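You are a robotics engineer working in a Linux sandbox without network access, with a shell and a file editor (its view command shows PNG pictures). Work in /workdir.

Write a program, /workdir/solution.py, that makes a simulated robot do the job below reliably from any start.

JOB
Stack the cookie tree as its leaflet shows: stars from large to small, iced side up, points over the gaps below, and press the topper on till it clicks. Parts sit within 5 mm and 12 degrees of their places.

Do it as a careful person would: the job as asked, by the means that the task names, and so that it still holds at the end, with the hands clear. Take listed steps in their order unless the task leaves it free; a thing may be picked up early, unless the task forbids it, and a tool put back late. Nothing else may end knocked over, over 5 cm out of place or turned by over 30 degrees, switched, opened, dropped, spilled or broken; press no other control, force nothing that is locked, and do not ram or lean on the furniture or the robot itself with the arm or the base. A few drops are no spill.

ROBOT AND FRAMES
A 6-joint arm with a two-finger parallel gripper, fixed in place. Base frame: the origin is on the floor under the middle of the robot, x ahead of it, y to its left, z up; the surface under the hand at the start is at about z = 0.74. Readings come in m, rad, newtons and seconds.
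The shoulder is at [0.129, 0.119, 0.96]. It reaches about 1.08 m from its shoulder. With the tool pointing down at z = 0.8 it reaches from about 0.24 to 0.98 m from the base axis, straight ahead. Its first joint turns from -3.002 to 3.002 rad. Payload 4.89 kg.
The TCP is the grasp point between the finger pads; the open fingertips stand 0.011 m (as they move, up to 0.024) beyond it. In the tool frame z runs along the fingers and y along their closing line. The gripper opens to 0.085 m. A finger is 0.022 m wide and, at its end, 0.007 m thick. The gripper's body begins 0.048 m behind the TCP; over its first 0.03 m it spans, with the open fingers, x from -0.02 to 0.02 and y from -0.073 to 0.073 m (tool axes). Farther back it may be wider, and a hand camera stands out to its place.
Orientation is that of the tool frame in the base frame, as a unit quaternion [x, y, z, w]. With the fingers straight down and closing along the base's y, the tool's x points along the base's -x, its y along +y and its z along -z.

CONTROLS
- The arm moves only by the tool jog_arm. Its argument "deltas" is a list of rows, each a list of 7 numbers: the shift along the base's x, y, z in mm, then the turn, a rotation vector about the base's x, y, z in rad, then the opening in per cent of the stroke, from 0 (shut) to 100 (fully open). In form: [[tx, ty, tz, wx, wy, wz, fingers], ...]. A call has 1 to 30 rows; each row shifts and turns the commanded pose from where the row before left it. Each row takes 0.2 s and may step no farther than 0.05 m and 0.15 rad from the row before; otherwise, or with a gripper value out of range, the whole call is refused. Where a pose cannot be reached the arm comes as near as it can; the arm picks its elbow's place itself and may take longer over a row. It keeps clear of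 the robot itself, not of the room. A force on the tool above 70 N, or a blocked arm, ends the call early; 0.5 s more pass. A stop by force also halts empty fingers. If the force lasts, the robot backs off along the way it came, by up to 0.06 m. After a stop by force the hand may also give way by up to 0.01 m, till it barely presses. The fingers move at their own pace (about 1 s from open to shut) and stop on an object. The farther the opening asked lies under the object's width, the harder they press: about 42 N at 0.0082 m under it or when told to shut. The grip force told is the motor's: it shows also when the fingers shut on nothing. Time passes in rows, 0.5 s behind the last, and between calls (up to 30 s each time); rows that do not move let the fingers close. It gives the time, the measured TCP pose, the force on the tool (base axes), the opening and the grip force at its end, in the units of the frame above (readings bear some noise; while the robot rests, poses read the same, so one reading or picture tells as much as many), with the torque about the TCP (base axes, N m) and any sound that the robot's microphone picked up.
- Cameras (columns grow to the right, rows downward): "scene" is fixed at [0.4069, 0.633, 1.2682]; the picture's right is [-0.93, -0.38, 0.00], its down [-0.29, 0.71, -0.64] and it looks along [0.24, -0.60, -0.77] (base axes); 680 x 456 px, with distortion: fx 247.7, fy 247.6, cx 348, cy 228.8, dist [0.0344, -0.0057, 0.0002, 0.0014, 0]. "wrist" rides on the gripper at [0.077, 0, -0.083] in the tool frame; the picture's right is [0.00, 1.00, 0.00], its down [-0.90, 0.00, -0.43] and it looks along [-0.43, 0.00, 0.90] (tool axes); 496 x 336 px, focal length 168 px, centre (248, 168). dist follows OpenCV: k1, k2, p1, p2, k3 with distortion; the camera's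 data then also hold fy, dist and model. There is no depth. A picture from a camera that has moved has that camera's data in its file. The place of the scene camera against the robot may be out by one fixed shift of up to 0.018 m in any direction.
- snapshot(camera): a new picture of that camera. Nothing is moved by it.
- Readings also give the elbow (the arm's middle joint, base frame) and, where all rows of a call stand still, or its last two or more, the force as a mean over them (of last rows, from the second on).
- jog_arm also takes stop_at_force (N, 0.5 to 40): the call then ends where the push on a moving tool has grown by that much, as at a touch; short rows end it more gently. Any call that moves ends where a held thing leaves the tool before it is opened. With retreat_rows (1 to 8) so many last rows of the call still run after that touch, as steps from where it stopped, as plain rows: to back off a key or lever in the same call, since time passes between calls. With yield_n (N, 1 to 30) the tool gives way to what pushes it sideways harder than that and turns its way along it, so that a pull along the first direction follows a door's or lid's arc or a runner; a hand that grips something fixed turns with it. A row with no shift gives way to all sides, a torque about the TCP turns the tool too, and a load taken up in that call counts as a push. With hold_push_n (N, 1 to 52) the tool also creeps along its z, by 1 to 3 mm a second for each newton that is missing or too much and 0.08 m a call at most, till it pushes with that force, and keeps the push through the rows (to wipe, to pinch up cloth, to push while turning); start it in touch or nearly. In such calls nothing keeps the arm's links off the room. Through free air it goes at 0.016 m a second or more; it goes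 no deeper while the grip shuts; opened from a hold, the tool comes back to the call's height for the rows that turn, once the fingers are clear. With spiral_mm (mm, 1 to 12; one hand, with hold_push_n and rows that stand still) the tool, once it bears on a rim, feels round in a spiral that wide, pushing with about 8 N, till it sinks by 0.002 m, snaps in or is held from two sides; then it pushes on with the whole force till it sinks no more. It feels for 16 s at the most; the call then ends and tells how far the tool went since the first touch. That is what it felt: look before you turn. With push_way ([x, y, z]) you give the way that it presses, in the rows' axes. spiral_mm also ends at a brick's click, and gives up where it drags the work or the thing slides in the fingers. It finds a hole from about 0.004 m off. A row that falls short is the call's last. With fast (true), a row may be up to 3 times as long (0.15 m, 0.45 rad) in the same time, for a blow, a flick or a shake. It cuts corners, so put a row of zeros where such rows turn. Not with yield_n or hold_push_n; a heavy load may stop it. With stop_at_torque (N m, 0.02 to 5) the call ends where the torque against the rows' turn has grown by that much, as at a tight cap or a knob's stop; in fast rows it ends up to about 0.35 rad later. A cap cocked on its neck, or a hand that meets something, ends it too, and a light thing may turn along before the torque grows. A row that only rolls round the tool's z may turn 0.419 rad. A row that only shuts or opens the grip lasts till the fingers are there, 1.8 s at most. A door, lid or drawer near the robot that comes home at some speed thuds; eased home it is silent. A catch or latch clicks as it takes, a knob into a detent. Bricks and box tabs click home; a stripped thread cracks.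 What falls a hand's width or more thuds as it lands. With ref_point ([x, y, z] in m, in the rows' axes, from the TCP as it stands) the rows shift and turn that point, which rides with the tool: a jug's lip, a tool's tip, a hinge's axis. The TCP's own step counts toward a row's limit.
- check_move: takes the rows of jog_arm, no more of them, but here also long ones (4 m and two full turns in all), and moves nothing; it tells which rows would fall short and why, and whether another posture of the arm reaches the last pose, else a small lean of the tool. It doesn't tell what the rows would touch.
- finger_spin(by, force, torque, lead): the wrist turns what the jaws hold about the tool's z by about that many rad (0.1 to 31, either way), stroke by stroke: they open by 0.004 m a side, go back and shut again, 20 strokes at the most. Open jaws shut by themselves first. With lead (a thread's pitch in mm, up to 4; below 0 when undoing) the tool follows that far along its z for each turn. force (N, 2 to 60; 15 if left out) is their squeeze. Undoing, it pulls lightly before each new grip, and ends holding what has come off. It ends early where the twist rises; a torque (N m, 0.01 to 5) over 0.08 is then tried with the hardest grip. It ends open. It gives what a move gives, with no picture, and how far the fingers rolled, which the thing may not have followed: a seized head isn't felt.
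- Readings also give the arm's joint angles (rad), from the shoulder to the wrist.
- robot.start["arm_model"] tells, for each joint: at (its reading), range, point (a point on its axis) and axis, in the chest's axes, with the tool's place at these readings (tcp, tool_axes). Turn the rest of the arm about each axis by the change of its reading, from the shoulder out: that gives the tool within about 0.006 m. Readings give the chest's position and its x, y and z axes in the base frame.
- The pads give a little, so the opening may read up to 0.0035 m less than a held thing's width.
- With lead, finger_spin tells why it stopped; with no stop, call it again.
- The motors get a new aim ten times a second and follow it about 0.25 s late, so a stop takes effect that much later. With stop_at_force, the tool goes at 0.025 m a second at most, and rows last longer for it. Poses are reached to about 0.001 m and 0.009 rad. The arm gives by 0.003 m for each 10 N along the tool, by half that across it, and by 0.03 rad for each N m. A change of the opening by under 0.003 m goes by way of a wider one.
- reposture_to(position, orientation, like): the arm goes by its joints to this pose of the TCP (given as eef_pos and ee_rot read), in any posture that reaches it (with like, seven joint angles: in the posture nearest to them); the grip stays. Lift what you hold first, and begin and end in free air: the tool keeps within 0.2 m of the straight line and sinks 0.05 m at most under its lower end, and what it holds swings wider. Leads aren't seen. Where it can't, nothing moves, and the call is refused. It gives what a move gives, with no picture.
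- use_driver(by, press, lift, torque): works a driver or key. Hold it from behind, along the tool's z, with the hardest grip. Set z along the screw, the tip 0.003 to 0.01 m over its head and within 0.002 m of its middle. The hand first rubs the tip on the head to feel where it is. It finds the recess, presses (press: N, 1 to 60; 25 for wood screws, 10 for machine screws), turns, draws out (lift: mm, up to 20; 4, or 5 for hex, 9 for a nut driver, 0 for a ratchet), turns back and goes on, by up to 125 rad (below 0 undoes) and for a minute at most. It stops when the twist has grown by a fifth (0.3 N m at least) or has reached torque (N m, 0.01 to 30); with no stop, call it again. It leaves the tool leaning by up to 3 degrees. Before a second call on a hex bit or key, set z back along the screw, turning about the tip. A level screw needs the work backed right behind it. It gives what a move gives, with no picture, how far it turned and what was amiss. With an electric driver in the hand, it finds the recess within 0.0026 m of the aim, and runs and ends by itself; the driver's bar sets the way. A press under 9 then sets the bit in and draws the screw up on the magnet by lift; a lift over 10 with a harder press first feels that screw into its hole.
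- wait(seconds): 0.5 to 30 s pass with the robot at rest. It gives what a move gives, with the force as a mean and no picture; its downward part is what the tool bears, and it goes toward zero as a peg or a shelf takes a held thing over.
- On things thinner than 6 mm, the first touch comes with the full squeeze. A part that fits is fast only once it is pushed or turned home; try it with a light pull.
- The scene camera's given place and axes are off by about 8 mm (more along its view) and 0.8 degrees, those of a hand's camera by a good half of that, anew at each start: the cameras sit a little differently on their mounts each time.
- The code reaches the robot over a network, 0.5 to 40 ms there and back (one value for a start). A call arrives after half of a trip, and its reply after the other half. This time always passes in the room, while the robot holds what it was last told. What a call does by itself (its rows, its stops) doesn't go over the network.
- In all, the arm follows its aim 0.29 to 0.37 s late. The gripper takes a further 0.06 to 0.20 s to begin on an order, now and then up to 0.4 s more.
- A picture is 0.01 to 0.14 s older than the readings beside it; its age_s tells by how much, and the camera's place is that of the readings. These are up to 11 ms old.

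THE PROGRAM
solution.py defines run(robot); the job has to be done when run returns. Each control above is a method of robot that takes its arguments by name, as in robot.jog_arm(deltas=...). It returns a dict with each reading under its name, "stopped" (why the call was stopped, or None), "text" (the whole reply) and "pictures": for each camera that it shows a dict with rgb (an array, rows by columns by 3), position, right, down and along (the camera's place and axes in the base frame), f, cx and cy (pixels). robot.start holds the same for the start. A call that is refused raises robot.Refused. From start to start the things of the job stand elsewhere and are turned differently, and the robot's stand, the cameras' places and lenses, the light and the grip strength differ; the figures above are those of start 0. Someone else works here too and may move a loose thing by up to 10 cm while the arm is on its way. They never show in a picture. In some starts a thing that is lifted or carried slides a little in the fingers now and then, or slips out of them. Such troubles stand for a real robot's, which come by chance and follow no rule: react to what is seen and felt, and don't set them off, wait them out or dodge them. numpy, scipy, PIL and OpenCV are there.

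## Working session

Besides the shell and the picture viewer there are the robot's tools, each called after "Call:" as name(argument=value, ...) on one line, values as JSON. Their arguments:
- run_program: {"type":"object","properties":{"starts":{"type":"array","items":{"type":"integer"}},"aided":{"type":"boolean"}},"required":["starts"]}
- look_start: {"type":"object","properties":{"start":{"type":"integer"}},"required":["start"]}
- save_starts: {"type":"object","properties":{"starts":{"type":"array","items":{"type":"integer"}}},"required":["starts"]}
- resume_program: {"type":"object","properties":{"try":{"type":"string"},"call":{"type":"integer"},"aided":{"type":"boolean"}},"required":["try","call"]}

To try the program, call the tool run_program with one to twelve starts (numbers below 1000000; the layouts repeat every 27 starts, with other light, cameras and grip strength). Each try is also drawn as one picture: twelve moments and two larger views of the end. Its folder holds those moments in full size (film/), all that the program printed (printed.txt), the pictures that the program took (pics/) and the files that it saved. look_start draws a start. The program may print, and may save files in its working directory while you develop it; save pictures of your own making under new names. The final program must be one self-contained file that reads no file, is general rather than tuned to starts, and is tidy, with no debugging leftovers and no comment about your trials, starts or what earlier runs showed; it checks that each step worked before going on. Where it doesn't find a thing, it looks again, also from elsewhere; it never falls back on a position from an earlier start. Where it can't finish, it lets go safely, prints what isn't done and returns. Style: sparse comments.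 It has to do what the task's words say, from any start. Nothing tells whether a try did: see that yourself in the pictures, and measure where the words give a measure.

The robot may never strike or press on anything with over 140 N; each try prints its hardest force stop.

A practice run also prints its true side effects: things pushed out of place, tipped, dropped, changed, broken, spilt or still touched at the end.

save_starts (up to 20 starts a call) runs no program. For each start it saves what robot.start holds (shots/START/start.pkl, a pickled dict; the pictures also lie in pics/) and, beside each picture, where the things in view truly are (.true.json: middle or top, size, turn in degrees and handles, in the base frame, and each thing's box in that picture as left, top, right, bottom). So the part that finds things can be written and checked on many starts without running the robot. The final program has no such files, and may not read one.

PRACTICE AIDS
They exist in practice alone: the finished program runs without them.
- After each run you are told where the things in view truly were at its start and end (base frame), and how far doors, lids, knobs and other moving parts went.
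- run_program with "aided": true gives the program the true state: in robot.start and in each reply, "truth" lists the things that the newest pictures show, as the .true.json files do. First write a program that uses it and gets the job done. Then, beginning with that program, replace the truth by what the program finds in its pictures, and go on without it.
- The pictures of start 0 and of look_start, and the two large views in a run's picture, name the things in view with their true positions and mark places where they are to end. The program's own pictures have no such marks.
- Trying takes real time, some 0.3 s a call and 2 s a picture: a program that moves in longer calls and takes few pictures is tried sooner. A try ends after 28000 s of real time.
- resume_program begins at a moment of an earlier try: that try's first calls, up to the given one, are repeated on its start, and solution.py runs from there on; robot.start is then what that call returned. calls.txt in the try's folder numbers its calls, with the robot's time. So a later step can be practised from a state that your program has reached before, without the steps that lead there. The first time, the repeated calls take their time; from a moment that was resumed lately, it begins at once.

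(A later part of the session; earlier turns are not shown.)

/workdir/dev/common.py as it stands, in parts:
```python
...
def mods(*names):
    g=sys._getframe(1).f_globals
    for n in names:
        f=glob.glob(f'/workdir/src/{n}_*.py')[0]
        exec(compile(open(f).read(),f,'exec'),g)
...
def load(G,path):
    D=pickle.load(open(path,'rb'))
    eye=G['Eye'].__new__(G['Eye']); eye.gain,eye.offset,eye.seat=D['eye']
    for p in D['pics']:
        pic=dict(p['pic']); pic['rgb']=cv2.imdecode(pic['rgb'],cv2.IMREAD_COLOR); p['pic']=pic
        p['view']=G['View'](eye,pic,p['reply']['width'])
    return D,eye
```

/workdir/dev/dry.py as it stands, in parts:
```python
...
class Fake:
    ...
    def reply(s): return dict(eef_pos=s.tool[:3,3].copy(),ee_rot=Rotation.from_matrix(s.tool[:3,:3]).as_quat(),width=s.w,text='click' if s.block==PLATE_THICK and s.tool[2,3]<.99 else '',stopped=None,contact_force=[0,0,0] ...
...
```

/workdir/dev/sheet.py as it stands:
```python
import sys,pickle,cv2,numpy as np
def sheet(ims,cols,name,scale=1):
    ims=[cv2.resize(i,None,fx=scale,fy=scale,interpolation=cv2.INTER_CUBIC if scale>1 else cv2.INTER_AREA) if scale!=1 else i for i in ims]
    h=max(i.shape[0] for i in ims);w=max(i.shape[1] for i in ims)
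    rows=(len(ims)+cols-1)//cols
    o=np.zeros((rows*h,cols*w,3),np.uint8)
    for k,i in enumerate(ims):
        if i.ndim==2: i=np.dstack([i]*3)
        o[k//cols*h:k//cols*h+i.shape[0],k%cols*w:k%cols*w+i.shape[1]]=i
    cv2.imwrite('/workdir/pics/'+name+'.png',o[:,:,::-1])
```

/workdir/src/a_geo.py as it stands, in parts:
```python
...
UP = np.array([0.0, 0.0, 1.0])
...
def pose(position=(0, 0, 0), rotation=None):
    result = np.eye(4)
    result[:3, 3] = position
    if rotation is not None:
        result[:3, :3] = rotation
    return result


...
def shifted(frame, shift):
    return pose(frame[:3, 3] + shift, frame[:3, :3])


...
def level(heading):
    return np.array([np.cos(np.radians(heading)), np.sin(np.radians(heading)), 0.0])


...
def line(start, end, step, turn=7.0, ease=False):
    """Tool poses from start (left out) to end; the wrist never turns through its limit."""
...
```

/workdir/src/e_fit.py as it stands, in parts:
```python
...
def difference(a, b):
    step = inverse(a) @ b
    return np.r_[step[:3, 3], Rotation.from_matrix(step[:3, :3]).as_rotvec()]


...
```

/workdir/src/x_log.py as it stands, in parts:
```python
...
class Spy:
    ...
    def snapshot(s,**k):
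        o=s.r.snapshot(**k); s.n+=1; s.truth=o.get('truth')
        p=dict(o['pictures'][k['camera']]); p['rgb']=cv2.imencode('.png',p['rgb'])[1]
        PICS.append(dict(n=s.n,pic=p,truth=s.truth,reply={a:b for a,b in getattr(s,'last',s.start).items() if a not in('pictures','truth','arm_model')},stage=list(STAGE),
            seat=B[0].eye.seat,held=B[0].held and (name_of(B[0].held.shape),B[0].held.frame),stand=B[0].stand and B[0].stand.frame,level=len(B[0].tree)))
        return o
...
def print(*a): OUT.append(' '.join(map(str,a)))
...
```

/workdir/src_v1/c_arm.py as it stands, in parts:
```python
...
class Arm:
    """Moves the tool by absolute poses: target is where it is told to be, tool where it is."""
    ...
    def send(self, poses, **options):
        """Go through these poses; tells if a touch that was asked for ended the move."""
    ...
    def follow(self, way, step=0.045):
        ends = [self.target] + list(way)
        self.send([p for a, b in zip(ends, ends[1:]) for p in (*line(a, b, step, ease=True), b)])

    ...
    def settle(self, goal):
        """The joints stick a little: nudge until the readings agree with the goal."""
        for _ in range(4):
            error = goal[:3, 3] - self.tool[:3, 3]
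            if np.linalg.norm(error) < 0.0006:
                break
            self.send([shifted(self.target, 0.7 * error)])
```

```bash
cd /workdir && ls runs | tail -8 && cat runs/015_start5/log.txt | cut -c1-210 && cat dev/common.py dev/calls.py
```

```text
014_start21
014_start22
014_start23
014_start24
014_start25
014_start26
015_start0
015_start5
[24 40s] survey 17 74s(0.381,-0.046,0.7414 l3) 94s(0.683,-0.209,0.7466 l7) 114s(0.788,0.582,0.7463 l7) 84s(0.831,0.355,0.7490 l0) 104s(0.850,-0.189,0.7480 l9) 64s(0.675,0.349,0.7497 l0) 44s(0.795,0.171,0.7407 l
[24 40s] ADD 0 ring
[31 67s]   take r(0.666,0.068,0.7483 l0)
[39 77s]   fetched True style 34 24 1 ang [  4. -34.   0.] w 0.0241 off [-0.4  0.  -1.2]
[43 86s]   load q0.67 sunk 0.0
[43 86s]   stand True [0.6413 0.1799]
[49 102s]   let go at r(0.641,0.181,0.7622 l0) F [0.6, 1.1, 2.0] ang [ 15. -34.  -0.]
[52 105s]   inspect ('r(0.641,0.181,0.7622 l0)', 'q0.74', 'dyaw 2.0', 'dz 1.2')
[52 105s] ADD 1 114 mm star
[59 119s]   take 114s(0.788,0.583,0.7473 l7)
[64 127s]   fetched True style 20 61 1 ang [ 39. -16.  -5.] w 0.0607 off [ 0.6  0.  -0.5]
[68 134s]   load q0.40 sunk 0.7
[68 134s]   stand True [0.6413 0.1801]
   [71] ['stopped in row 14: touch'] F[-0.3, -0.6, -0.8] w0.0607 z0.9775
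   [73] ['stopped in row 4: touch'] F[-1.7, -0.1, -0.2] w0.0607 z0.9800
   [75] ['stopped in row 5: touch'] F[-0.8, 0.3, 0.7] w0.0607 z0.9804
Trying again: the 114 mm star did not go onto the rod
[80 155s]   let go at 114s(0.772,-0.003,0.7497 l0) F [-0.4, 0.2, -0.4] ang [  0. -20.  -0.]
[82 158s]   aside 114s(0.772,-0.002,0.7480 l0)
[82 158s] ADD 1 114 mm star
[89 169s]   take 114s(0.773,-0.003,0.7485 l0)
[97 179s]   fetched True style 20 61 1 ang [  1. -20.   0.] w 0.0612 off [1.3 0.  0.3]
[101 187s]   load q0.44 sunk 0.2
[101 187s]   stand True [0.6413 0.18  ]
[110 205s]   let go at 114s(0.641,0.180,0.7730 l0) F [0.0, -0.8, 3.1] ang [  1. -20.  -0.]
[113 208s]   inspect ('114s(0.640,0.180,0.7739 l0)', 'q0.64', 'dyaw 0.4', 'dz 1.9')
[113 208s] ADD 2 ring
[120 224s]   take r(0.406,0.275,0.7397 l1)
[126 233s]   fetched True style 34 24 1 ang [ 41. -35.  -1.] w 0.0235 off [ 0.3  0.  -0.5]
[130 241s]   load q0.58 sunk -0.6
[130 241s]   stand True [0.6411 0.1799]
[137 257s]   let go at r(0.641,0.181,0.7855 l0) F [0.7, 1.1, 2.5] ang [ 15. -34.   0.]
[140 260s]   inspect ('r(0.641,0.181,0.7845 l0)', 'q0.73', 'dyaw -1.1', 'dz 0.5')
[140 260s] ADD 3 104 mm star
[147 273s]   take 104s(0.850,-0.188,0.7480 l8)
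[152 281s]   fetched True style 20 56 1 ang [-31. -13.   4.] w 0.0559 off [0.3 0.  0. ]
[156 288s]   load q0.29 sunk 0.8
[156 288s]   stand True [0.6412 0.1802]
   [161] ['stopped in row 15: touch'] F[0.5, 1.6, 0.1] w0.0559 z0.9764
   [163] ['stopped in row 6: touch'] F[0.2, 0.0, -0.9] w0.0559 z0.9746
   [165] ['stopped in row 4: touch'] F[2.1, 3.1, -0.9] w0.0559 z0.9743
Trying again: the 104 mm star did not go onto the rod
[170 313s]   let go at 104s(0.767,0.003,0.7472 l0) F [-0.3, 0.3, 1.5] ang [ -0. -20.  -0.]
[172 316s]   aside 104s(0.766,0.004,0.7480 l0)
[172 316s] ADD 3 104 mm star
[179 327s]   take 104s(0.767,0.003,0.7484 l0)
[187 338s]   fetched True style 20 56 1 ang [ -1. -19.  -1.] w 0.0558 off [-0.3  0.  -1.2]
[191 345s]   load q0.45 sunk 1.6
[191 345s]   stand True [0.642  0.1803]
[198 361s]   let go at 104s(0.642,0.179,0.7953 l1) F [-0.6, 0.3, 0.8] ang [ 30. -20.  -0.]
[201 364s]   inspect ('104s(0.642,0.180,0.7955 l0)', 'q0.58', 'dyaw 0.6', 'dz 0.5')
[201 364s] ADD 4 ring
[208 380s]   take r(0.517,0.483,0.7397 l1)
[213 388s]   fetched True style 34 24 1 ang [ 42. -34.  -0.] w 0.0240 off [-0.5  0.  -0.4]
[217 395s]   load q0.69 sunk -0.1
[217 395s]   stand True [0.6411 0.1799]
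   [223] ['stopped in row 15: touch'] F[0.5, 0.3, -0.8] w0.0240 z0.9796
   [227] ['stopped in row 3: touch'] F[0.0, 0.3, 1.0] w0.0240 z0.8343
   [229] ['stopped in row 3: touch'] F[0.6, -0.4, 0.0] w0.0240 z0.8344
[229 416s]   let go at r(0.642,0.181,0.8076 l0) F [0.6, -0.4, 0.0] ang [ 15. -34.  -0.]
[232 419s]   inspect ('r(0.641,0.180,0.8082 l0)', 'q0.71', 'dyaw 0.4', 'dz 1.2')
[232 419s] ADD 5 94 mm star
[239 433s]   take 94s(0.683,-0.208,0.7462 l7)
[247 443s]   fetched True style 20 51 1 ang [  7. -21.   8.] w 0.0509 off [ 0.   0.  -0.4]
[251 452s]   load q0.48 sunk 0.0
[251 452s]   stand True [0.6413 0.1798]
   [259] ['stopped in row 4: touch'] F[0.0, 0.3, 0.2] w0.0509 z0.8435
[261 470s]   let go at 94s(0.642,0.182,0.8191 l0) F [-0.3, 0.0, -0.2] ang [  0. -20.   0.]
[264 473s]   inspect ('94s(0.642,0.181,0.8190 l0)', 'q0.54', 'dyaw -0.2', 'dz 1.0')
[264 473s] ADD 6 ring
[271 487s]   take r(0.651,-0.035,0.7480 l1)
[276 495s]   fetched True style 34 24 1 ang [ -7. -34.  -1.] w 0.0218 off [ 0.8  0.  -0.3]
[280 504s]   load q0.72 sunk -0.1
[280 504s]   stand True [0.6413 0.1801]
[288 519s]   let go at r(0.642,0.179,0.8308 l0) F [1.4, 2.5, 1.5] ang [ 15. -34.   0.]
[291 522s]   inspect ('r(0.642,0.179,0.8303 l0)', 'q0.71', 'dyaw 0.8', 'dz 0.3')
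[291 522s] ADD 7 84 mm star
[297 535s]   take 84s(0.831,0.356,0.7484 l0)
[304 544s]   fetched True style 27 75 1 ang [-29. -27.  -0.] w 0.0747 off [-0.9  0.   0.6]
[308 553s]   load q0.42 sunk 0.1
[308 553s]   stand True [0.6412 0.1799]
[316 569s]   let go at 84s(0.640,0.181,0.8416 l0) F [0.5, -0.1, 2.7] ang [  0. -27.   0.]
[319 571s]   inspect ('84s(0.641,0.181,0.8413 l1)', 'q0.49', 'dyaw 0.4', 'dz 0.3')
[319 571s] ADD 8 ring
[325 585s]   take r(0.475,0.307,0.7399 l1)
[329 592s]   fetched True style 43 24 1 ang [ 37. -44.   0.] w 0.0239 off [-0.2  0.  -1.5]
[333 600s]   load q0.40 sunk -0.7
[333 600s]   stand True [0.641 0.18 ]
   [335] ['stopped in row 15: touch'] F[1.0, 1.4, 0.0] w0.0239 z0.9768
[339 614s]   let go at r(0.640,0.180,0.8541 l0) F [0.5, 0.5, 1.7] ang [ 15. -43.  -0.]
[342 617s]   inspect ('r(0.641,0.180,0.8532 l1)', 'q0.59', 'dyaw -0.1', 'dz 0.2')
[342 617s] ADD 9 74 mm star
[349 631s]   take 74s(0.381,-0.045,0.7402 l0)
[354 639s]   fetched True style 20 66 1 ang [ 57. -20.  -0.] w 0.0660 off [-0.2  0.   1.2]
[358 647s]   load q0.44 sunk -0.3
[358 647s]   stand True [0.6414 0.1803]
   [364] ['stopped in row 13: touch'] F[-1.1, 0.5, 0.2] w0.0660 z0.9791
[368 663s]   let go at 74s(0.641,0.180,0.8647 l0) F [0.2, -0.9, -0.4] ang [ 30. -20.  -0.]
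[371 666s]   inspect ('74s(0.641,0.180,0.8640 l1)', 'q0.54', 'dyaw 0.0', 'dz -0.0')
[371 666s] ADD 10 ring
[378 680s]   take r(0.812,0.457,0.7480 l1)
[385 690s]   fetched True style 27 24 1 ang [ 16. -28.   1.] w 0.0222 off [ 0.8  0.  -0.7]
[389 698s]   load q0.60 sunk -0.1
[389 698s]   stand True [0.6412 0.18  ]
[396 710s]   let go at r(0.642,0.179,0.8763 l0) F [-0.3, 2.5, 1.2] ang [ 15. -27.  -0.]
[399 713s]   inspect ('r(0.642,0.179,0.8761 l0)', 'q0.71', 'dyaw 3.9', 'dz 0.2')
[399 713s] ADD 11 64 mm star
[406 726s]   take 64s(0.675,0.350,0.7486 l0)
[411 734s]   fetched True style 20 58 1 ang [ 32. -20.  -1.] w 0.0576 off [-0.4  0.   0.2]
[415 741s]   load q0.41 sunk 0.2
[415 741s]   stand True [0.641  0.1801]
[423 754s]   let go at 64s(0.640,0.179,0.8877 l0) F [1.6, 2.7, 2.5] ang [ -0. -20.   0.]
[426 757s]   inspect ('64s(0.641,0.179,0.8867 l0)', 'q0.53', 'dyaw 1.8', 'dz -0.3')
[426 757s] ADD 12 ring
[433 771s]   take r(0.416,0.032,0.7400 l1)
[440 780s]   fetched True style 20 24 1 ang [-34. -20.   1.] w 0.0231 off [-0.6  0.  -0.6]
[444 788s]   load q0.65 sunk -0.6
[444 788s]   stand True [0.6412 0.18  ]
[449 798s]   let go at r(0.641,0.179,0.9001 l0) F [0.5, -0.6, 0.1] ang [ 15. -20.  -0.]
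[452 801s]   inspect ('r(0.642,0.179,0.8992 l0)', 'q0.67', 'dyaw 1.6', 'dz 0.2')
[452 801s] ADD 13 54 mm star
[459 814s]   take 54s(0.424,0.456,0.7402 l0)
[464 822s]   fetched True style 20 54 1 ang [ 33. -20.   0.] w 0.0536 off [-0.2  0.  -0. ]
[468 830s]   load q0.44 sunk 0.4
[468 830s]   stand True [0.6416 0.1799]
[475 841s]   let go at 54s(0.641,0.180,0.9100 l0) F [-0.4, 0.3, 1.4] ang [ -0. -20.   0.]
[478 844s]   inspect ('54s(0.641,0.180,0.9095 l1)', 'q0.52', 'dyaw -0.2', 'dz -0.5')
[478 844s] ADD 14 ring
[485 860s]   take r(0.756,0.256,0.7397 l1)
[490 867s]   fetched True style 27 24 1 ang [107. -28.   0.] w 0.0237 off [-1.1  0.   0.2]
[494 876s]   load q0.61 sunk -0.5
[494 876s]   stand True [0.6412 0.1801]
[502 887s]   let go at r(0.641,0.180,0.9229 l0) F [0.5, 0.2, -0.2] ang [ 15. -27.  -0.]
[505 890s]   inspect ('r(0.641,0.180,0.9217 l0)', 'q0.63', 'dyaw 0.2', 'dz -0.3')
[505 890s] ADD 15 44 mm star
[512 904s]   take 44s(0.797,0.172,0.7406 l2)
[517 912s]   fetched True style 0 44 1 ang [15.  0. -3.] w 0.0331 off [ 0.2  0.  -0.4]
   [518] ['stopped in row 1: the held thing left the tool'] F[0.6, -0.2, 0.2] w0.0382 z0.8085
Trying again: stopped in row 1: the held thing left the tool; the commanded pose is now the measured one
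[536 942s] survey 2 44s(0.798,0.169,0.7401 l0) topper(0.546,-0.228,0.7409 l2) seat [ 4.5  0.5  2.2 -3.1  5.3 -2.9]
[536 942s] ADD 15 44 mm star
[542 958s]   take 44s(0.799,0.169,0.7402 l2)
[550 968s]   fetched True style 0 44 1 ang [15. -1. -2.] w 0.0437 off [-0.   0.   0.2]
[554 976s]   load q0.60 sunk 0.6
[554 976s]   stand True [0.641  0.1802]
[559 985s]   let go at 44s(0.642,0.181,0.9341 l0) F [-0.3, 1.1, -0.5] ang [30.  0. -0.]
[562 988s]   inspect ('44s(0.641,0.180,0.9334 l1)', 'q0.58', 'dyaw 0.8', 'dz 0.4')
[562 988s] ADD 16 topper
[569 1001s]   take topper(0.546,-0.227,0.7398 l0)
[577 1011s]   fetched True style 0 9 19 ang [-67.   0.   0.] w 0.0098 off [0.2 0.  0.4]
[581 1021s]   load q0.58 sunk -0.2
[581 1021s]   stand True [0.6417 0.1807]
   [587] ['heard: snap', 'stopped in row 19: touch'] F[-2.5, 0.4, -1.5] w0.0098 z0.9908
   [588] ['stopped in row 5: touch'] F[-0.9, 0.1, 0.4] w0.0098 z0.9907
   [589] ['stopped in row 6: touch'] F[-0.1, -1.1, -0.3] w0.0098 z0.9907
   [590] ['stopped in row 9: touch'] F[0.1, 0.5, 0.5] w0.0098 z0.9907
   [591] ['stopped in row 10: touch'] F[0.9, -0.1, 0.7] w0.0098 z0.9907
[593 1044s]   let go at topper(0.642,0.180,0.9463 l1) F [-8.2, -1.1, 45.7] ang [90. -0. -0.]
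[596 1048s]   inspect ('topper(0.642,0.181,0.9461 l0)', 'q0.60', 'dyaw 2.3', 'dz 1.1')
[597 1050s] END 17 cpu 49
import sys,pickle,time
sys.path.insert(0,'/workdir/dev'); sys.path.insert(0,'/workdir')
from sheet import *
import glob,os
def mods(*names):
    g=sys._getframe(1).f_globals
    for n in names:
        f=glob.glob(f'/workdir/src/{n}_*.py')[0]
        exec(compile(open(f).read(),f,'exec'),g)
np.set_printoptions(precision=4,suppress=True,linewidth=160)
def u8(a): return np.clip(np.nan_to_num(a)*255,0,255).astype(np.uint8)
def overlay(G,thing,view,size=70,scale=4,draw=True):
    u,v=view.project(thing.middle[None])[0]
    u0,v0=int(u)-size//2,int(v)-size//2
    im=cv2.copyMakeBorder(u8(view.rgb),300,300,300,300,cv2.BORDER_CONSTANT)
    u0=int(np.clip(u0,-300,496+300-size)); v0=int(np.clip(v0,-300,336+300-size))
    im=cv2.resize(im[v0+300:v0+300+size,u0+300:u0+300+size],None,fx=scale,fy=scale,interpolation=cv2.INTER_CUBIC)
    if draw:
        pts,n,k=G['edges_of'](thing,view)
        for p,kk in zip(view.project(G['carry'](thing.frame,pts)),k):
            q=(p-[u0,v0]+.5)*scale-.5
            cv2.circle(im,(int(round(q[0])),int(round(q[1]))),1,[(0,255,0),(255,0,255),(0,255,255),(255,0,0)][kk],-1)
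    return im
def true_thing(G,t):
    n=t['name']
    sh={'tree stand':G['STAND'],'fondant ring':G['RING'],'sugar topper':G['TOPPER']}.get(n)
    if n=='star cookie': sh=G['STARS'][int(round((.114-t['size'][0])/.01))]
    if sh is None: return None
    return G['Thing'](sh,G['pose'](np.array(t['centre'])-[0,0,sh.height/2],G['spin']('z',t['yaw'])))
def toolof(G,r): return G['pose'](r['eef_pos'],G['Rotation'].from_quat(r['ee_rot']).as_matrix())
def load(G,path):
    D=pickle.load(open(path,'rb'))
    eye=G['Eye'].__new__(G['Eye']); eye.gain,eye.offset,eye.seat=D['eye']
    for p in D['pics']:
        pic=dict(p['pic']); pic['rgb']=cv2.imdecode(pic['rgb'],cv2.IMREAD_COLOR); p['pic']=pic
        p['view']=G['View'](eye,pic,p['reply']['width'])
    return D,eye
from common import *
mods('a'); G=globals()
D=pickle.load(open(sys.argv[1]+'/D.pkl','rb'))
for rng in sys.argv[2:]:
    a,b=map(int,rng.split('-'))
    for n,k,o in D['log']:
        if a<=n<=b: print(n,len(k['deltas']),np.sum([r[:3] for r in k['deltas']],0).round(1),'g%.1f'%(k['deltas'][-1][6]*.853),{x:y for x,y in k.items() if x!='deltas'} or '',(np.array(o['eef_pos'])*1000).round(1),'F',o['contact_force'],'T',o['ft_torque'],'w%.1f'%(o['width']*1000),'ff',o['finger_force'],(o['stopped'] or '')[:18])
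    print()
```

```bash
cd /workdir && ls runs/015_start5 runs/015_start5/film; head -30 runs/015_start5/calls.txt; cat dev/dry.py; cat dry.sh; cat build.sh
```

```text
runs/015_start5:
D.pkl
calls.txt
film
film.png
log.txt
pics
printed.txt
solution.py

runs/015_start5/film:
00_0s.png
01_40s.png
02_88s.png
03_134s.png
04_196s.png
05_272s.png
06_338s.png
07_473s.png
08_649s.png
09_801s.png
10_939s.png
11_1050s.png
1 2.5 s jog_arm
2 2.5 s snapshot
3 6.5 s jog_arm
4 6.5 s snapshot
5 9.4 s jog_arm
6 9.5 s snapshot
7 12.2 s jog_arm
8 12.2 s snapshot
9 15.7 s jog_arm
10 15.8 s snapshot
11 18.7 s jog_arm
12 18.7 s snapshot
13 21.4 s jog_arm
14 21.5 s snapshot
15 24.4 s jog_arm
16 24.4 s snapshot
17 28.3 s jog_arm
18 28.4 s snapshot
19 32.5 s jog_arm
20 32.5 s snapshot
21 35.2 s jog_arm
22 35.3 s snapshot
23 39.6 s jog_arm
24 39.6 s snapshot
25 57.8 s jog_arm
26 59.0 s jog_arm
27 59.1 s snapshot
28 63.1 s jog_arm
29 63.2 s snapshot
30 65.6 s jog_arm
from common import *
mods('a','b','c','d','e','f','g','h'); G=globals()
class Fake:
    Refused=ValueError
    def __init__(s,tool):
        s.tool=tool; s.block=0; s.w=STROKE; s.t=0; s.n=0; s.start=s.reply()
    def reply(s): return dict(eef_pos=s.tool[:3,3].copy(),ee_rot=Rotation.from_matrix(s.tool[:3,:3]).as_quat(),width=s.w,text='click' if s.block==PLATE_THICK and s.tool[2,3]<.99 else '',stopped=None,contact_force=[0,0,0],time_s=s.t)
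    def jog_arm(s,deltas,**k):
        assert len(deltas)<=30
        for r in deltas:
            assert np.linalg.norm(r[:3])<=50 and np.linalg.norm(r[3:6])<=.15,r
            s.tool=pose(s.tool[:3,3]+np.array(r[:3])/1000,Rotation.from_rotvec(r[3:6]).as_matrix()@s.tool[:3,:3]); s.w=max(r[6]/100*STROKE,s.block)
        s.t+=.2*len(deltas)+.5; s.n+=1
        return s.reply()
class Dry(Builder):
    def look(s): return None
    def confirm(s,part,views): s.nviews.append(len(views)); return True
    def confirm_stand(s,views): s.nviews.append(len(views)); return True
    def survey(s,*a): s.note.append('SURVEY')
    def find_stand(s): pass
    def inspect(s,shape): return Thing(shape,s.seats(shape)[0])
    def slid(s,*a): return False
    def check_load(s,v): return 1
    def take(s,pick):
        part,grip,tool=pick.part,pick.grip,pick.tool
        s.robot.block=grip.width; s.note.append('%s:%d/%d'%(name_of(part.shape).split()[0][:3],grip.style[0],grip.style[2]*1000)+('' if abs(h:=tool_angles(tool)[0]-bearing(tool[:3,3]))<70 else '<%d>'%h)); super().take(pick)
    def let_go(s): s.robot.block=0; super().let_go()
    def set_aside(s,*a,**k): s.note.append('ASIDE'); super().set_aside(*a,**k)
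class Eye:
    def __init__(s,*a): pass
def make(n):
    F=pickle.load(open(f'/workdir/surveys/{n}.pkl','rb'))['first']
    if os.path.exists(f'/workdir/surveys/new{n}.pkl'):
        N=pickle.load(open(f'/workdir/surveys/new{n}.pkl','rb')); parts=[Thing({'ring':RING,'topper':TOPPER}.get(k) or STARS[int(round((.057-r)/.005))],f) for k,r,f in N['parts']]
        leaf,area=N['leaflet'],N['area']; old=F['ground'].copy(); old[(F['leaflet']>TABLE)|(leaf>TABLE)]=TABLE
        known=Space(F['surface'],parts).under(GRID,.02)>F['surface']+.004; old[known]=TABLE
        ground=np.max([old,leaf,F['surface']],0)
    else:
        parts=[Thing([s for s in ORDER if name_of(s)==k][0],f) for k,f in F['parts']]; leaf,area,ground=F['leaflet'],F['area'],F['ground']
    r=Fake(F['tool']); r.start['pictures']={'wrist':None}
    b=Dry(r); b.note=[]; b.nviews=[]; b.surface,b.ground,b.area,b.leaflet,b.parts,b.stand=F['surface'],ground,area,leaf,parts,Thing(STAND,F['stand'])
    return b
if __name__=='__main__':
    import builtins
    for n in map(int,sys.argv[1:]):
        b=make(n); t=time.process_time()
        def print(*a): b.note.append('['+' '.join(map(str,a)).replace('Trying again: ','')+']')
        try: b.build()
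        except (GiveUp,Setback) as e: b.note.append('GIVEUP '+str(e))
        odd=[x for x in b.note if not(':' in x and '<' not in x and x.endswith('/1') and x[0]!='[')]
        builtins.print(n,len(b.tree),'t%.0f cpu%.0f'%(b.robot.t,time.process_time()-t),'single',b.nviews.count(1),' '.join(odd)[:330],flush=True)
cd /workdir; export OMP_NUM_THREADS=1
python3 dev/dry.py 0 1 2 3 4 6 7 8 9 10 11 12 $X1 > /tmp/a.txt 2>&1 & python3 dev/dry.py 15 16 17 18 19 20 21 22 23 24 25 26 $X2 > /tmp/b.txt 2>&1; wait; cat /tmp/a.txt /tmp/b.txt
#!/bin/bash
cd /workdir; cat "${@/#/src/}" > solution.py; python3 -m py_compile solution.py
```

```bash
cd /workdir && python3 dev/calls.py runs/015_start5 513-520 69-76 157-166 584-593; tail -22 runs/015_start0/log.txt | cut -c1-220
```

```text
513 5 [  0.   0. -41.] g58.0 {'stop_at_force': 6} [796.4 171.8 769.2] F [-0.2, 0.5, 0.4] T [0.03, 0.0, 0.0] w57.9 ff 0.0 
514 1 [-0.1  0.8 -0.7] g58.0  [796.2 173.  768.1] F [-0.4, -0.1, 0.3] T [-0.05, 0.0, 0.02] w57.9 ff 0.1 
515 3 [ 0.  0. -4.] g58.0 {'stop_at_force': 6} [797.1 171.6 763.7] F [-0.5, 0.1, 0.9] T [0.01, 0.01, 0.03] w57.9 ff 0.1 
516 1 [0. 0. 0.] g35.0  [797.1 171.6 763.9] F [-0.2, 0.1, -1.1] T [0.0, 0.0, 0.01] w43.6 ff 20.0 
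517 4 [ 0.1 -0.8 45.7] g35.0  [797.4 171.7 808.7] F [0.2, 0.2, 0.9] T [-0.03, 0.02, -0.02] w33.1 ff 0.1 
518 19 [-156.2    8.4  206.6] g35.0  [797.1 171.7 808.5] F [0.6, -0.2, 0.2] T [0.02, -0.05, -0.01] w38.2 ff 0.0 stopped in row 1: 
519 1 [0. 0. 0.] g35.0  [797.2 171.6 808.7] F [-0.3, -0.1, 0.0] T [0.02, -0.01, -0.03] w34.8 ff 0.0 
520 18 [-247.2  -21.6  291.3] g35.0  [ 550.3  149.9 1099.9] F [1.4, 0.4, -0.2] T [0.04, 0.0, 0.06] w34.8 ff 0.1 

69 4 [ -0.    0.2 -18.3] g52.2  [590.2 181.4 985.7] F [0.3, 0.0, -0.4] T [0.03, 0.01, -0.01] w60.7 ff 20.4 
70 1 [ 1.7 -0.9  2.2] g52.2  [592.4 179.9 989.2] F [0.7, -0.5, -0.1] T [-0.01, -0.02, -0.04] w60.7 ff 20.2 
71 15 [  0.   0. -14.] g52.2 {'stop_at_force': 3} [592.9 180.5 977.5] F [-0.3, -0.6, -0.8] T [0.01, 0.05, -0.04] w60.7 ff 20.5 stopped in row 14:
72 2 [0. 0. 2.] g52.2  [592.8 180.4 979.4] F [-0.4, 0.2, 0.5] T [0.0, 0.02, 0.03] w60.7 ff 20.7 
73 4 [ 1.4 -1.3 -2.4] g52.2 {'stop_at_force': 3} [592.4 179.6 980. ] F [-1.7, -0.1, -0.2] T [0.01, 0.02, 0.04] w60.7 ff 20.5 stopped in row 4: 
74 2 [0. 0. 2.] g52.2  [593.8 179.2 982.3] F [-0.6, 0.1, -0.3] T [0.01, 0.01, 0.01] w60.7 ff 20.8 
75 6 [ 1.9 -0.4 -4.9] g52.2 {'stop_at_force': 3} [593.1 179.8 980.4] F [-0.8, 0.3, 0.7] T [0.0, 0.03, -0.02] w60.7 ff 20.5 stopped in row 5: 
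76 1 [0. 0. 0.] g52.2  [593.1 179.8 980.5] F [-0.4, -0.2, 0.5] T [-0.02, 0.01, 0.04] w60.7 ff 19.9 

157 4 [  0.2   0.3 -18.2] g47.2  [602.9 159.2 993.3] F [0.5, 0.0, 0.0] T [-0.01, 0.03, 0.01] w55.9 ff 20.8 
158 1 [-0.6 -1.1 -2. ] g47.2  [601.8 157.4 991. ] F [0.1, -0.1, 0.2] T [0.0, 0.0, 0.01] w55.9 ff 20.7 
159 1 [ 0.1  0.1 -0.4] g47.2  [601.8 157.4 991.1] F [-0.7, 0.1, 0.0] T [0.01, -0.02, -0.02] w55.9 ff 20.9 
160 1 [ 0.1  0.1 -0.5] g47.2  [601.7 157.3 990. ] F [0.3, -0.6, -0.1] T [-0.03, 0.0, -0.01] w55.9 ff 20.0 
161 15 [  0.   0. -14.] g47.2 {'stop_at_force': 3} [601.7 157.2 976.4] F [0.5, 1.6, 0.1] T [-0.02, 0.01, 0.03] w55.9 ff 20.1 stopped in row 15:
162 2 [0. 0. 2.] g47.2  [601.2 157.  977.6] F [2.7, 2.1, -1.4] T [0.02, 0.02, 0.03] w55.9 ff 20.5 
163 6 [-0.1 -0.5 -5. ] g47.2 {'stop_at_force': 3} [601.7 157.  974.6] F [0.2, 0.0, -0.9] T [0.03, 0.03, 0.01] w55.9 ff 20.4 stopped in row 6: 
164 2 [0. 0. 2.] g47.2  [600.7 157.  976.4] F [1.7, 2.2, -2.2] T [0.03, 0.02, 0.07] w55.9 ff 20.0 
165 4 [-0.1 -0.3 -3.2] g47.2 {'stop_at_force': 3} [602.1 156.7 974.3] F [2.1, 3.1, -0.9] T [0.05, 0.01, 0.05] w55.9 ff 20.8 stopped in row 4: 
166 1 [0. 0. 0.] g47.2  [602.2 156.9 974.3] F [1.5, 3.0, 0.3] T [0.07, 0.0, 0.11] w55.9 ff 20.9 

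584 1 [ 0.6 -0.5 -0.6] g0.0  [ 641.8  180.4 1010.1] F [0.6, 0.0, -0.2] T [-0.01, 0.01, 0.04] w9.8 ff 20.9 
585 1 [-0.1  0.4 -0.6] g0.0  [ 640.8  180.7 1008.9] F [0.1, -0.3, -0.3] T [-0.02, -0.02, -0.04] w9.8 ff 21.1 
586 1 [0.6 0.2 0.2] g0.0  [ 641.9  180.6 1008.5] F [0.1, 0.1, -1.0] T [0.02, 0.02, 0.01] w9.8 ff 20.5 
587 28 [  0.    0.  -27.6] g0.0 {'stop_at_force': 3} [641.4 180.8 990.8] F [-2.5, 0.4, -1.5] T [-0.16, -0.04, -0.03] w9.8 ff 20.8 stopped in row 19:
588 10 [ 0.   0.  -9.9] g0.0 {'stop_at_force': 6} [641.3 180.8 990.7] F [-0.9, 0.1, 0.4] T [-0.08, 0.01, 0.09] w9.8 ff 20.7 stopped in row 5: 
589 10 [ 0.   0.  -9.8] g0.0 {'stop_at_force': 10} [641.3 180.9 990.7] F [-0.1, -1.1, -0.3] T [-0.06, -0.03, 0.02] w9.8 ff 20.7 stopped in row 6: 
590 10 [ 0.   0.  -9.8] g0.0 {'stop_at_force': 15} [641.3 180.8 990.7] F [0.1, 0.5, 0.5] T [-0.08, -0.02, 0.01] w9.8 ff 21.0 stopped in row 9: 
591 10 [ 0.   0.  -9.8] g0.0 {'stop_at_force': 20} [641.3 180.8 990.7] F [0.9, -0.1, 0.7] T [-0.03, -0.06, 0.0] w9.8 ff 21.1 stopped in row 10:
592 10 [ 0.   0.  -9.8] g0.0 {'stop_at_force': 28} [641.4 180.8 990.7] F [-6.7, -0.3, 26.2] T [-0.05, 0.18, -0.01] w9.8 ff 20.5 
593 10 [ 0.   0.  -9.8] g0.0 {'stop_at_force': 36} [641.4 180.5 990.2] F [-8.2, -1.1, 45.7] T [0.01, 0.3, 0.02] w9.8 ff 20.4 

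[397 745s]   take r(0.664,0.679,0.7400 l1)
[403 754s]   fetched True style 20 24 1 ang [ 53. -22.   0.] w 0.0220 off [-0.3  0.   0.2]
[407 761s]   load q0.67 sunk -1.6
[407 761s]   stand True [0.6877 0.2417]
   [412] ['stopped in row 15: touch'] F[2.3, -0.3, -0.7] w0.0220 z0.9807
   [414] ['stopped in row 5: touch'] F[0.2, -0.3, -0.2] w0.0220 z0.9820
   [416] ['stopped in row 5: touch'] F[1.4, 0.2, 1.2] w0.0220 z0.9819
Trying again: the ring did not go onto the rod
[421 784s]   let go at r(0.688,0.058,0.7484 l0) F [0.1, -0.1, -0.3] ang [ -0. -20.   0.]
[423 786s]   aside r(0.688,0.058,0.7480 l0)
[423 786s] ADD 14 ring
[430 798s]   take r(0.686,0.058,0.7481 l2)
[435 806s]   fetched True style 20 24 1 ang [ -2. -21.   1.] w 0.0226 off [-0.6  0.   0.2]
   [436] ['heard: thud', 'stopped in row 12: the held thing left the tool'] F[-0.2, 0.6, 0.5] w0.0176 z0.9456
Trying again: stopped in row 12: the held thing left the tool; the commanded pose is now the measured one
[454 838s] survey 2 44s(0.898,0.217,0.7396 l2) topper(0.604,0.026,0.7411 l3) seat [0.2 4.8 0.6 1.4 5.1 0.3]
[454 838s] ADD 14 ring
[468 863s] survey 2 44s(0.897,0.217,0.7398 l2) topper(0.604,0.026,0.7412 l2) seat [0.2 4.8 0.6 1.4 5.1 0.3]
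[482 888s] survey 2 44s(0.897,0.215,0.7392 l9) topper(0.604,0.025,0.7402 l2) seat [0.2 4.8 0.6 1.4 5.1 0.3]
[496 913s] survey 2 44s(0.898,0.217,0.7404 l1) topper(0.604,0.025,0.7404 l4) seat [0.2 4.8 0.6 1.4 5.1 0.3]
Not done: no ring was found within reach.
[496 913s] END 14 cpu 59
```

```bash
cd /workdir && cp -r src src_v2 && cat > src/x_exp1.py <<'EOF'

def run(robot):
    arm = Arm(robot); arm.opening = OPEN
    home = pose(HOME, arm.tool[:3,:3])
    out=[]
    def st():
        r=robot.snapshot(camera='wrist')
        return [(np.round(np.array(t['centre'])*1000,1).tolist(), t.get('tilt')) for t in r['truth'] if t['name']=='tree stand']
    def rel(): return ((arm.tool[:3,3]-HOME)*1000).round(1)
    for mode in ('stop','yield'):
        for h,d in ((0,.002),(90,.002),(180,.002),(270,.002),(45,.003),(225,.003)):
            g=shifted(home,d*level(h))
            arm.follow([g],0.01); arm.settle(g)
            s='%s h%d d%.0f from %s:'%(mode,h,d*1000,rel())
            bottom=HOME[2]-0.024
            for k in range(5):
                goal=shifted(arm.target,(bottom-arm.target[2,3])*UP)
                opt=dict(stop_at_force=2.5) if mode=='stop' else dict(stop_at_force=4,yield_n=1.2)
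                try: hit=arm.send(line(arm.target,goal,0.001),**opt)
                except Setback as e: s+=' SB '+str(e)[:60]; hit=True
                s+=' %s%s F%s'%('!' if hit else '',rel(),np.round(arm.reply['contact_force'],1))
                if not hit: break
            s+=' rot %s'%np.degrees(difference(home,arm.tool)[3:]).round(1)
            arm.target=arm.tool
            arm.send(line(arm.target,shifted(arm.target,(HOME[2]-arm.target[2,3])*UP),0.003))
            print(s)
        print(st())
EOF
python3 - <<'EOF'
import sys; sys.path.insert(0,'/workdir/dev')
from common import *
mods('a'); G=globals()
D=pickle.load(open('/workdir/runs/015_start5/D.pkl','rb'))
for p in D['pics']:
    if p['n'] in (43,68,101):
        print(p['n'],p['reply']['eef_pos'],p['stand'][:3,3],[ (t['name'],t['centre'],t.get('tilt')) for t in p['truth'] if t['centre'][2]>.9 or t['name']=='tree stand'])
EOF
python3 dev/calls.py runs/015_start5 42-49 100-110
```

```text
43 [0.6335, 0.1786, 1.0102] [0.6414 0.18   0.74  ] [('tree stand', [0.641, 0.181, 0.849], 0), ('fondant ring', [0.641, 0.18, 0.989], 0)]
68 [0.5901, 0.1802, 1.0056] [0.6413 0.1799 0.74  ] [('tree stand', [0.641, 0.181, 0.849], 0), ('star cookie', [0.64, 0.18, 0.987], 0)]
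101 [0.5942, 0.1788, 1.007] [0.6413 0.1801 0.74  ] [('tree stand', [0.641, 0.181, 0.849], 0), ('star cookie', [0.643, 0.179, 0.989], 0)]
42 15 [-7.3 -1.4 -4.2] g15.0  [ 633.5  178.6 1010.2] F [-0.2, -0.4, 0.4] T [-0.02, 0.01, 0.01] w24.1 ff 17.3 
44 4 [ -0.1  -0.1 -19. ] g15.0  [634.6 178.  991. ] F [-1.2, 0.1, -0.6] T [0.01, 0.0, 0.0] w24.1 ff 17.2 
45 1 [-0.2 -0.   0.4] g15.0  [634.5 178.3 991.9] F [-0.3, 0.5, -0.4] T [0.03, 0.01, -0.02] w24.1 ff 17.0 
46 15 [  0.   0. -14.] g15.0 {'stop_at_force': 3} [634.4 177.9 978.1] F [0.3, 0.2, -0.7] T [0.0, -0.02, 0.02] w24.1 ff 16.7 
47 30 [   0.     0.  -149.8] g15.0 {'stop_at_force': 6} [634.4 179.  827.4] F [-0.4, -0.2, -0.4] T [0.04, -0.03, -0.03] w24.1 ff 17.1 
48 7 [  0.   0. -35.] g15.0 {'stop_at_force': 6} [634.5 178.7 793.7] F [0.0, 0.1, 0.1] T [-0.02, 0.0, -0.03] w24.1 ff 16.7 
49 4 [ 0.   0.  -6.4] g15.0 {'stop_at_force': 4} [633.8 179.2 788.5] F [0.6, 1.1, 2.0] T [0.03, -0.01, 0.01] w24.1 ff 17.3 

100 12 [-47.9  -0.9  -7.5] g52.2  [ 594.2  178.8 1007. ] F [-0.2, -0.1, -0.1] T [0.04, 0.03, -0.01] w61.2 ff 20.7 
102 4 [ -0.1  -0.1 -18.8] g52.2  [595.7 178.9 989.4] F [-0.2, 0.2, 0.1] T [0.01, 0.02, 0.0] w61.2 ff 20.7 
103 1 [-2.   0.7 -0. ] g52.2  [592.4 179.4 989.2] F [-0.5, 0.3, -0.5] T [0.0, 0.01, 0.01] w61.2 ff 20.3 
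104 1 [0.3 0.4 0.1] g52.2  [593.5 180.2 989.1] F [-0.5, -0.2, -1.0] T [0.0, -0.03, 0.0] w61.2 ff 20.1 
105 1 [-0.4 -0.2  0.2] g52.2  [593.5 180.2 989.1] F [0.4, 0.0, -0.1] T [0.0, 0.02, 0.02] w61.2 ff 20.4 
106 1 [-0.4 -0.2  0.2] g52.2  [592.5 179.4 990.2] F [-0.2, -0.3, 0.4] T [0.01, 0.02, -0.03] w61.2 ff 20.7 
107 15 [  0.   0. -14.] g52.2 {'stop_at_force': 3} [593.1 179.5 976.3] F [0.2, 0.1, -0.5] T [-0.02, 0.01, -0.01] w61.2 ff 20.7 
108 30 [   0.     0.  -149.4] g52.2 {'stop_at_force': 6} [591.7 179.6 826.7] F [-0.3, 0.4, 0.2] T [0.01, 0.02, -0.03] w61.2 ff 20.4 
109 5 [  0.    0.  -24.9] g52.2 {'stop_at_force': 6} [593.3 179.9 800.6] F [0.9, -0.4, 0.6] T [0.01, -0.01, 0.02] w61.2 ff 20.9 
110 3 [ 0.   0.  -4.6] g52.2 {'stop_at_force': 4} [592.3 179.8 796.9] F [0.0, -0.8, 3.1] T [-0.03, -0.06, -0.05] w61.2 ff 20.9 
```

```bash
cd /workdir && cat src/a_geo.py src/b_room.py src/c_arm.py src/x_exp1.py > solution.py && cat >> solution.py <<'EOF'
HOME=np.array([.6344,.1790,.9915]); OPEN=0.015
EOF
```

```text
(no output)
```

Call:
resume_program(try="015_start5", call=45, aided=true)

```text
start 5: the program crashed; ended at 100 s after 10 calls; force stops 0; side effects: tree ring7 is still touched; picture: runs/016_start5/film.png
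truly, at the start (base frame, m): tree stand middle [0.641, 0.181, 0.849], turned -94.0 degrees; fondant ring middle [0.516, 0.483, 0.745], turned -49.0 degrees; star cookie middle [0.788, 0.584, 0.752], turned 7.0 degrees; fondant ring middle [0.812, 0.457, 0.753], turned -180.0 degrees; star cookie middle [0.85, -0.189, 0.754], turned 60.0 degrees; fondant ring middle [0.756, 0.256, 0.745], turned 100.0 degrees; star cookie middle [0.683, -0.209, 0.752], turned 99.0 degrees; fondant ring middle [0.406, 0.274, 0.745], turned -149.0 degrees; star cookie middle [0.831, 0.356, 0.754], turned 91.0 degrees; fondant ring middle [0.475, 0.307, 0.745], turned -94.0 degrees; star cookie middle [0.381, -0.045, 0.746], turned 57.0 degrees; fondant ring middle [0.416, 0.032, 0.745], turned -2.0 degrees; star cookie middle [0.675, 0.35, 0.754], turned 32.0 degrees; fondant ring middle [0.666, 0.069, 0.753], turned 140.0 degrees; star cookie middle [0.424, 0.456, 0.746], turned -177.0 degrees; fondant ring middle [0.651, -0.035, 0.753], turned 107.0 degrees
truly, at the end (base frame, m): tree stand middle [0.641, 0.181, 0.849], turned -94.0 degrees; fondant ring middle [0.516, 0.483, 0.745], turned -49.0 degrees; star cookie middle [0.788, 0.584, 0.752], turned 7.0 degrees; fondant ring middle [0.812, 0.457, 0.753], turned -180.0 degrees; star cookie middle [0.85, -0.189, 0.754], turned 60.0 degrees; fondant ring middle [0.756, 0.256, 0.745], turned 100.0 degrees; star cookie middle [0.683, -0.209, 0.752], turned 99.0 degrees; fondant ring middle [0.406, 0.274, 0.745], turned -149.0 degrees; star cookie middle [0.831, 0.356, 0.754], turned 91.0 degrees; fondant ring middle [0.475, 0.307, 0.745], turned -94.0 degrees; star cookie middle [0.381, -0.045, 0.746], turned 57.0 degrees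; fondant ring middle [0.416, 0.032, 0.745], turned -2.0 degrees; star cookie middle [0.675, 0.35, 0.754], turned 32.0 degrees; fondant ring middle [0.643, 0.181, 0.962], turned 151.0 degrees; star cookie middle [0.424, 0.456, 0.746], turned -177.0 degrees; fondant ring middle [0.651, -0.035, 0.753], turned 107.0 degrees
Traceback (most recent call last):
  File "solution.py", line 469, in run
    s+=' rot %s'%np.degrees(difference(home,arm.tool)[3:]).round(1)
                            ^^^^^^^^^^
NameError: name 'difference' is not defined
```

```bash
cd /workdir && cat src/a_geo.py src/b_room.py src/c_arm.py src/d_view.py src/e_fit.py src/x_exp1.py > solution.py && cat >> solution.py <<'EOF'
HOME=np.array([.6344,.1790,.9915]); OPEN=0.015
EOF
python3 - <<'EOF'
import json,glob
r=[]
for f in sorted(glob.glob('/workdir/shots/*/pics/*scene*.true.json')+glob.glob('/workdir/shots/*/*scene*.true.json')):
    d=json.load(open(f)); d=d if isinstance(d,list) else d.get('things',d)
    r+=[(int(f.split('/')[3]),t['yaw']) for t in d if t['name']=='tree stand']
print(sorted(r))
EOF
```

```text
[(0, 73.0), (1, -87.0), (2, -90.0), (3, -82.0), (4, -90.0), (5, -94.0), (6, 88.0), (7, 174.0), (8, -92.0), (9, -90.0), (10, -90.0), (11, -90.0), (12, -93.0), (13, -95.0), (14, -176.0), (15, 0.0), (16, -88.0), (17, -90.0), (18, -90.0), (19, -87.0), (20, -93.0), (21, -86.0), (22, -84.0), (23, -90.0), (24, -90.0), (25, -87.0), (26, -90.0), (27, 73.0), (28, -87.0), (29, -90.0)]
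```

Call:
resume_program(try="015_start5", call=45, aided=true)

```text
start 5: the program ran to its end; ended at 231 s after 95 calls; force stops 0; side effects: tree ring7 is still touched; picture: runs/017_start5/film.png
truly, at the start (base frame, m): tree stand middle [0.641, 0.181, 0.849], turned -94.0 degrees; fondant ring middle [0.516, 0.483, 0.745], turned -49.0 degrees; star cookie middle [0.788, 0.584, 0.752], turned 7.0 degrees; fondant ring middle [0.812, 0.457, 0.753], turned -180.0 degrees; star cookie middle [0.85, -0.189, 0.754], turned 60.0 degrees; fondant ring middle [0.756, 0.256, 0.745], turned 100.0 degrees; star cookie middle [0.683, -0.209, 0.752], turned 99.0 degrees; fondant ring middle [0.406, 0.274, 0.745], turned -149.0 degrees; star cookie middle [0.831, 0.356, 0.754], turned 91.0 degrees; fondant ring middle [0.475, 0.307, 0.745], turned -94.0 degrees; star cookie middle [0.381, -0.045, 0.746], turned 57.0 degrees; fondant ring middle [0.416, 0.032, 0.745], turned -2.0 degrees; star cookie middle [0.675, 0.35, 0.754], turned 32.0 degrees; fondant ring middle [0.666, 0.069, 0.753], turned 140.0 degrees; star cookie middle [0.424, 0.456, 0.746], turned -177.0 degrees; fondant ring middle [0.651, -0.035, 0.753], turned 107.0 degrees
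truly, at the end (base frame, m): tree stand middle [0.641, 0.181, 0.849], turned -94.0 degrees; fondant ring middle [0.516, 0.483, 0.745], turned -49.0 degrees; star cookie middle [0.788, 0.584, 0.752], turned 7.0 degrees; fondant ring middle [0.812, 0.457, 0.753], turned -180.0 degrees; star cookie middle [0.85, -0.189, 0.754], turned 60.0 degrees; fondant ring middle [0.756, 0.256, 0.745], turned 100.0 degrees; star cookie middle [0.683, -0.209, 0.752], turned 99.0 degrees; fondant ring middle [0.406, 0.274, 0.745], turned -149.0 degrees; star cookie middle [0.831, 0.356, 0.754], turned 91.0 degrees; fondant ring middle [0.475, 0.307, 0.745], turned -94.0 degrees; star cookie middle [0.381, -0.045, 0.746], turned 57.0 degrees; fondant ring middle [0.416, 0.032, 0.745], turned -2.0 degrees; star cookie middle [0.675, 0.35, 0.754], turned 32.0 degrees; fondant ring middle [0.641, 0.179, 0.97], turned 151.0 degrees; star cookie middle [0.424, 0.456, 0.746], turned -177.0 degrees; fondant ring middle [0.651, -0.035, 0.753], turned 107.0 degrees
stop h0 d2 from [2.3 0.5 0.6]: ![ 2.6  0.9 -7.4] F[-0.6 -0.6 -1.2] ![ 2.2  0.7 -8.1] F[-0.4 -0.1 -0.6] ![ 2.   1.1 -7.9] F[ 0.  -0.3 -0.2] ![ 1.7  0.4 -8.6] F[ 0.3 -0.2 -0.2] ![ 1.9  0.6 -8.2] F[-0.3 -0.6  0.9] rot [0. 0. 0.]
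stop h90 d2 from [-0.4  2.3  0.5]: ![-0.5  1.5 -8.8] F[ 0.3 -1.4  0.6] ![-0.5  1.2 -9.1] F[ 0.1 -0.8 -1.3] ![-0.7  1.4 -8.8] F[-0.1 -1.   0.2] ![-0.5  1.6 -8.7] F[ 0.1 -0.9 -0.3] ![-0.3  1.5 -9.1] F[-0.5 -3.4  0.8] rot [ 0.2  0.  -0.1]
stop h180 d2 from [-1.6  0.   0.3]: ![-2.3  0.3 -7.2] F[-0.5  0.3 -0.8] ![-1.8  0.  -8.5] F[ 1.   1.2 -0.3] ![-1.2  0.4 -9.8] F[ 0.9 -0.2 -0.2] ![-1.2  0.4 -9.9] F[-1.   0.4  0.2] ![ -1.2   0.3 -10.1] F[ 0.5 -0.2 -0.5] rot [-0.3 -0.2  0.2]
stop h270 d2 from [-0.2 -2.2 -0.5]: ![ 0.5 -2.3 -7.8] F[0.6 0.6 0. ] ![ 0.1 -1.6 -8.8] F[-0.6  0.8 -0.9] ![ 0.  -1.6 -8.7] F[-0.6  0.6  0.8] ![ 0.  -1.7 -8.6] F[0.3 1.2 0.1] ![-0.2 -1.7 -8.6] F[-0.7  1.5  0.5] rot [0.1 0.  0.1]
stop h45 d3 from [ 1.7  2.2 -0.2]: ![ 1.8  1.8 -7.3] F[-0.2 -1.   0.3] ![ 1.8  1.9 -7.2] F[-0.1  0.6 -0.7] ![ 1.5  1.6 -7.8] F[ 0.2 -0.1  0.1] ![ 2.2  1.2 -7.4] F[-1.  -0.8  0.4] ![ 1.4  1.  -8.3] F[-0.8 -1.4 -1.2] rot [0. 0. 0.]
stop h225 d3 from [-2.2 -1.8 -0.2]: ![-2.1 -1.7 -7.1] F[0.5 0.2 1.1] ![-1.9 -1.2 -8.2] F[0.5 0.8 0.4] ![-1.6 -1.1 -8.7] F[ 1.1  1.2 -0.2] ![-1.4 -1.5 -8.6] F[1.  1.2 0.5] ![-1.1 -1.1 -9. ] F[-0.1  1.1 -0.3] rot [0. 0. 0.]
[([641.0, 181.0, 849.0], 0)]
yield h0 d2 from [ 2.2 -0.2 -0.1]: [  1.1  -0.1 -24.1] F[-0.6  0.9  0.6] rot [0. 0. 0.]
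yield h90 d2 from [0.3 2.2 0.2]: [  0.1   1.1 -23.9] F[-0.2 -0.1 -0.8] rot [0. 0. 0.]
yield h180 d2 from [-2.   0.3  0.4]: ![ -1.2   0.  -10.8] F[ 0.6  1.6 -0.5] [ -1.1   0.  -23.4] F[-0.6  0.4 -0.1] rot [0. 0. 0.]
yield h270 d2 from [ 0.5 -2.3 -0.1]: ![ 0.3 -1.3 -9.2] F[-1.2  0.5 -1.2] [  0.1  -1.5 -24. ] F[-0.3  1.3  0.2] rot [0.1 0.  0.1]
yield h45 d3 from [ 2.   3.  -0.6]: ![ 1.3  2.3 -7.2] F[ 0.3 -0.9 -0.7] ![ 0.8  1.5 -8.7] F[-0.6 -1.5  0.5] ![ 0.5  1.  -9.7] F[-0.5 -1.7 -0.3] [  0.5   1.1 -24.7] F[-0.4 -0.4  0.1] rot [0. 0. 0.]
yield h225 d3 from [-1.7 -2.2 -0.4]: ![-0.9 -1.2 -9.3] F[ 1.9  1.6 -0.8] ![ -0.8  -1.4 -11.5] F[ 1.   0.6 -0.3] [ -0.6  -1.6 -23.9] F[-0.8 -0.5 -1.2] rot [-0.1 -0.5  0. ]
[([641.0, 181.0, 849.0], 0)]
```

```bash
cd /workdir && cat > src/x_exp1.py <<'EOF'

def run(robot):
    arm = Arm(robot); arm.opening = OPEN
    home = pose(HOME, arm.tool[:3,:3])
    def st():
        r=robot.snapshot(camera='wrist')
        return [(t['name'][:4],np.round(np.array(t['centre'])*1000).tolist(), t.get('tilt')) for t in r['truth'] if t['name']=='tree stand' or t['centre'][2]>.9]
    def rel(): return ((arm.tool[:3,3]-HOME)*1000).round(1)
    for h,d,y,f,deep in ((0,.002,1.2,4,0),(90,.002,1.2,4,0),(180,.002,1.2,4,0),(270,.002,1.2,4,1),(0,.003,1,5,0),(90,.003,1,5,0),(180,.003,1,5,0),(270,.003,1,5,1),(45,.0045,1,4,0),(180,.007,1,4,0)):
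        g=shifted(home,d*level(h))
        arm.follow([g],0.01); arm.settle(g)
        s='h%d d%.1f y%.1f f%d from %s:'%(h,d*1000,y,f,rel())
        bottom=HOME[2]-0.024
        for k in range(5):
            goal=shifted(arm.target,(bottom-arm.target[2,3])*UP)
            try: hit=arm.send(line(arm.target,goal,0.001),stop_at_force=f,yield_n=y)
            except Setback as e: s+=' SB '+str(e)[:60]; hit=True
            s+=' %s%s'%('!' if hit else '',rel())
            if not hit: break
        if deep and not hit:
            print(arm.reply['text'].split('\n')[-3:])
            arm.target=arm.tool
            for k in range(4):
                hit=arm.send(line(arm.target,shifted(arm.target,(HOME[2]-0.17-arm.target[2,3])*UP),0.005),stop_at_force=6,yield_n=y)
                s+=' deep%s%s F%s t%.0f'%('!' if hit else '',rel(),arm.reply['contact_force'],arm.reply['time_s'])
                if not hit: break
        s+=' rot %s %s'%(np.degrees(difference(home,arm.tool)[3:]).round(1),st())
        arm.target=arm.tool
        arm.send(line(arm.target,shifted(arm.target,(HOME[2]-arm.target[2,3])*UP),0.005))
        print(s)
EOF
cat src/a_geo.py src/b_room.py src/c_arm.py src/d_view.py src/e_fit.py src/x_exp1.py > solution.py && cat >> solution.py <<'EOF'
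HOME=np.array([.593,.1800,.9895]); OPEN=0.0522
EOF
```

```text
(no output)
```

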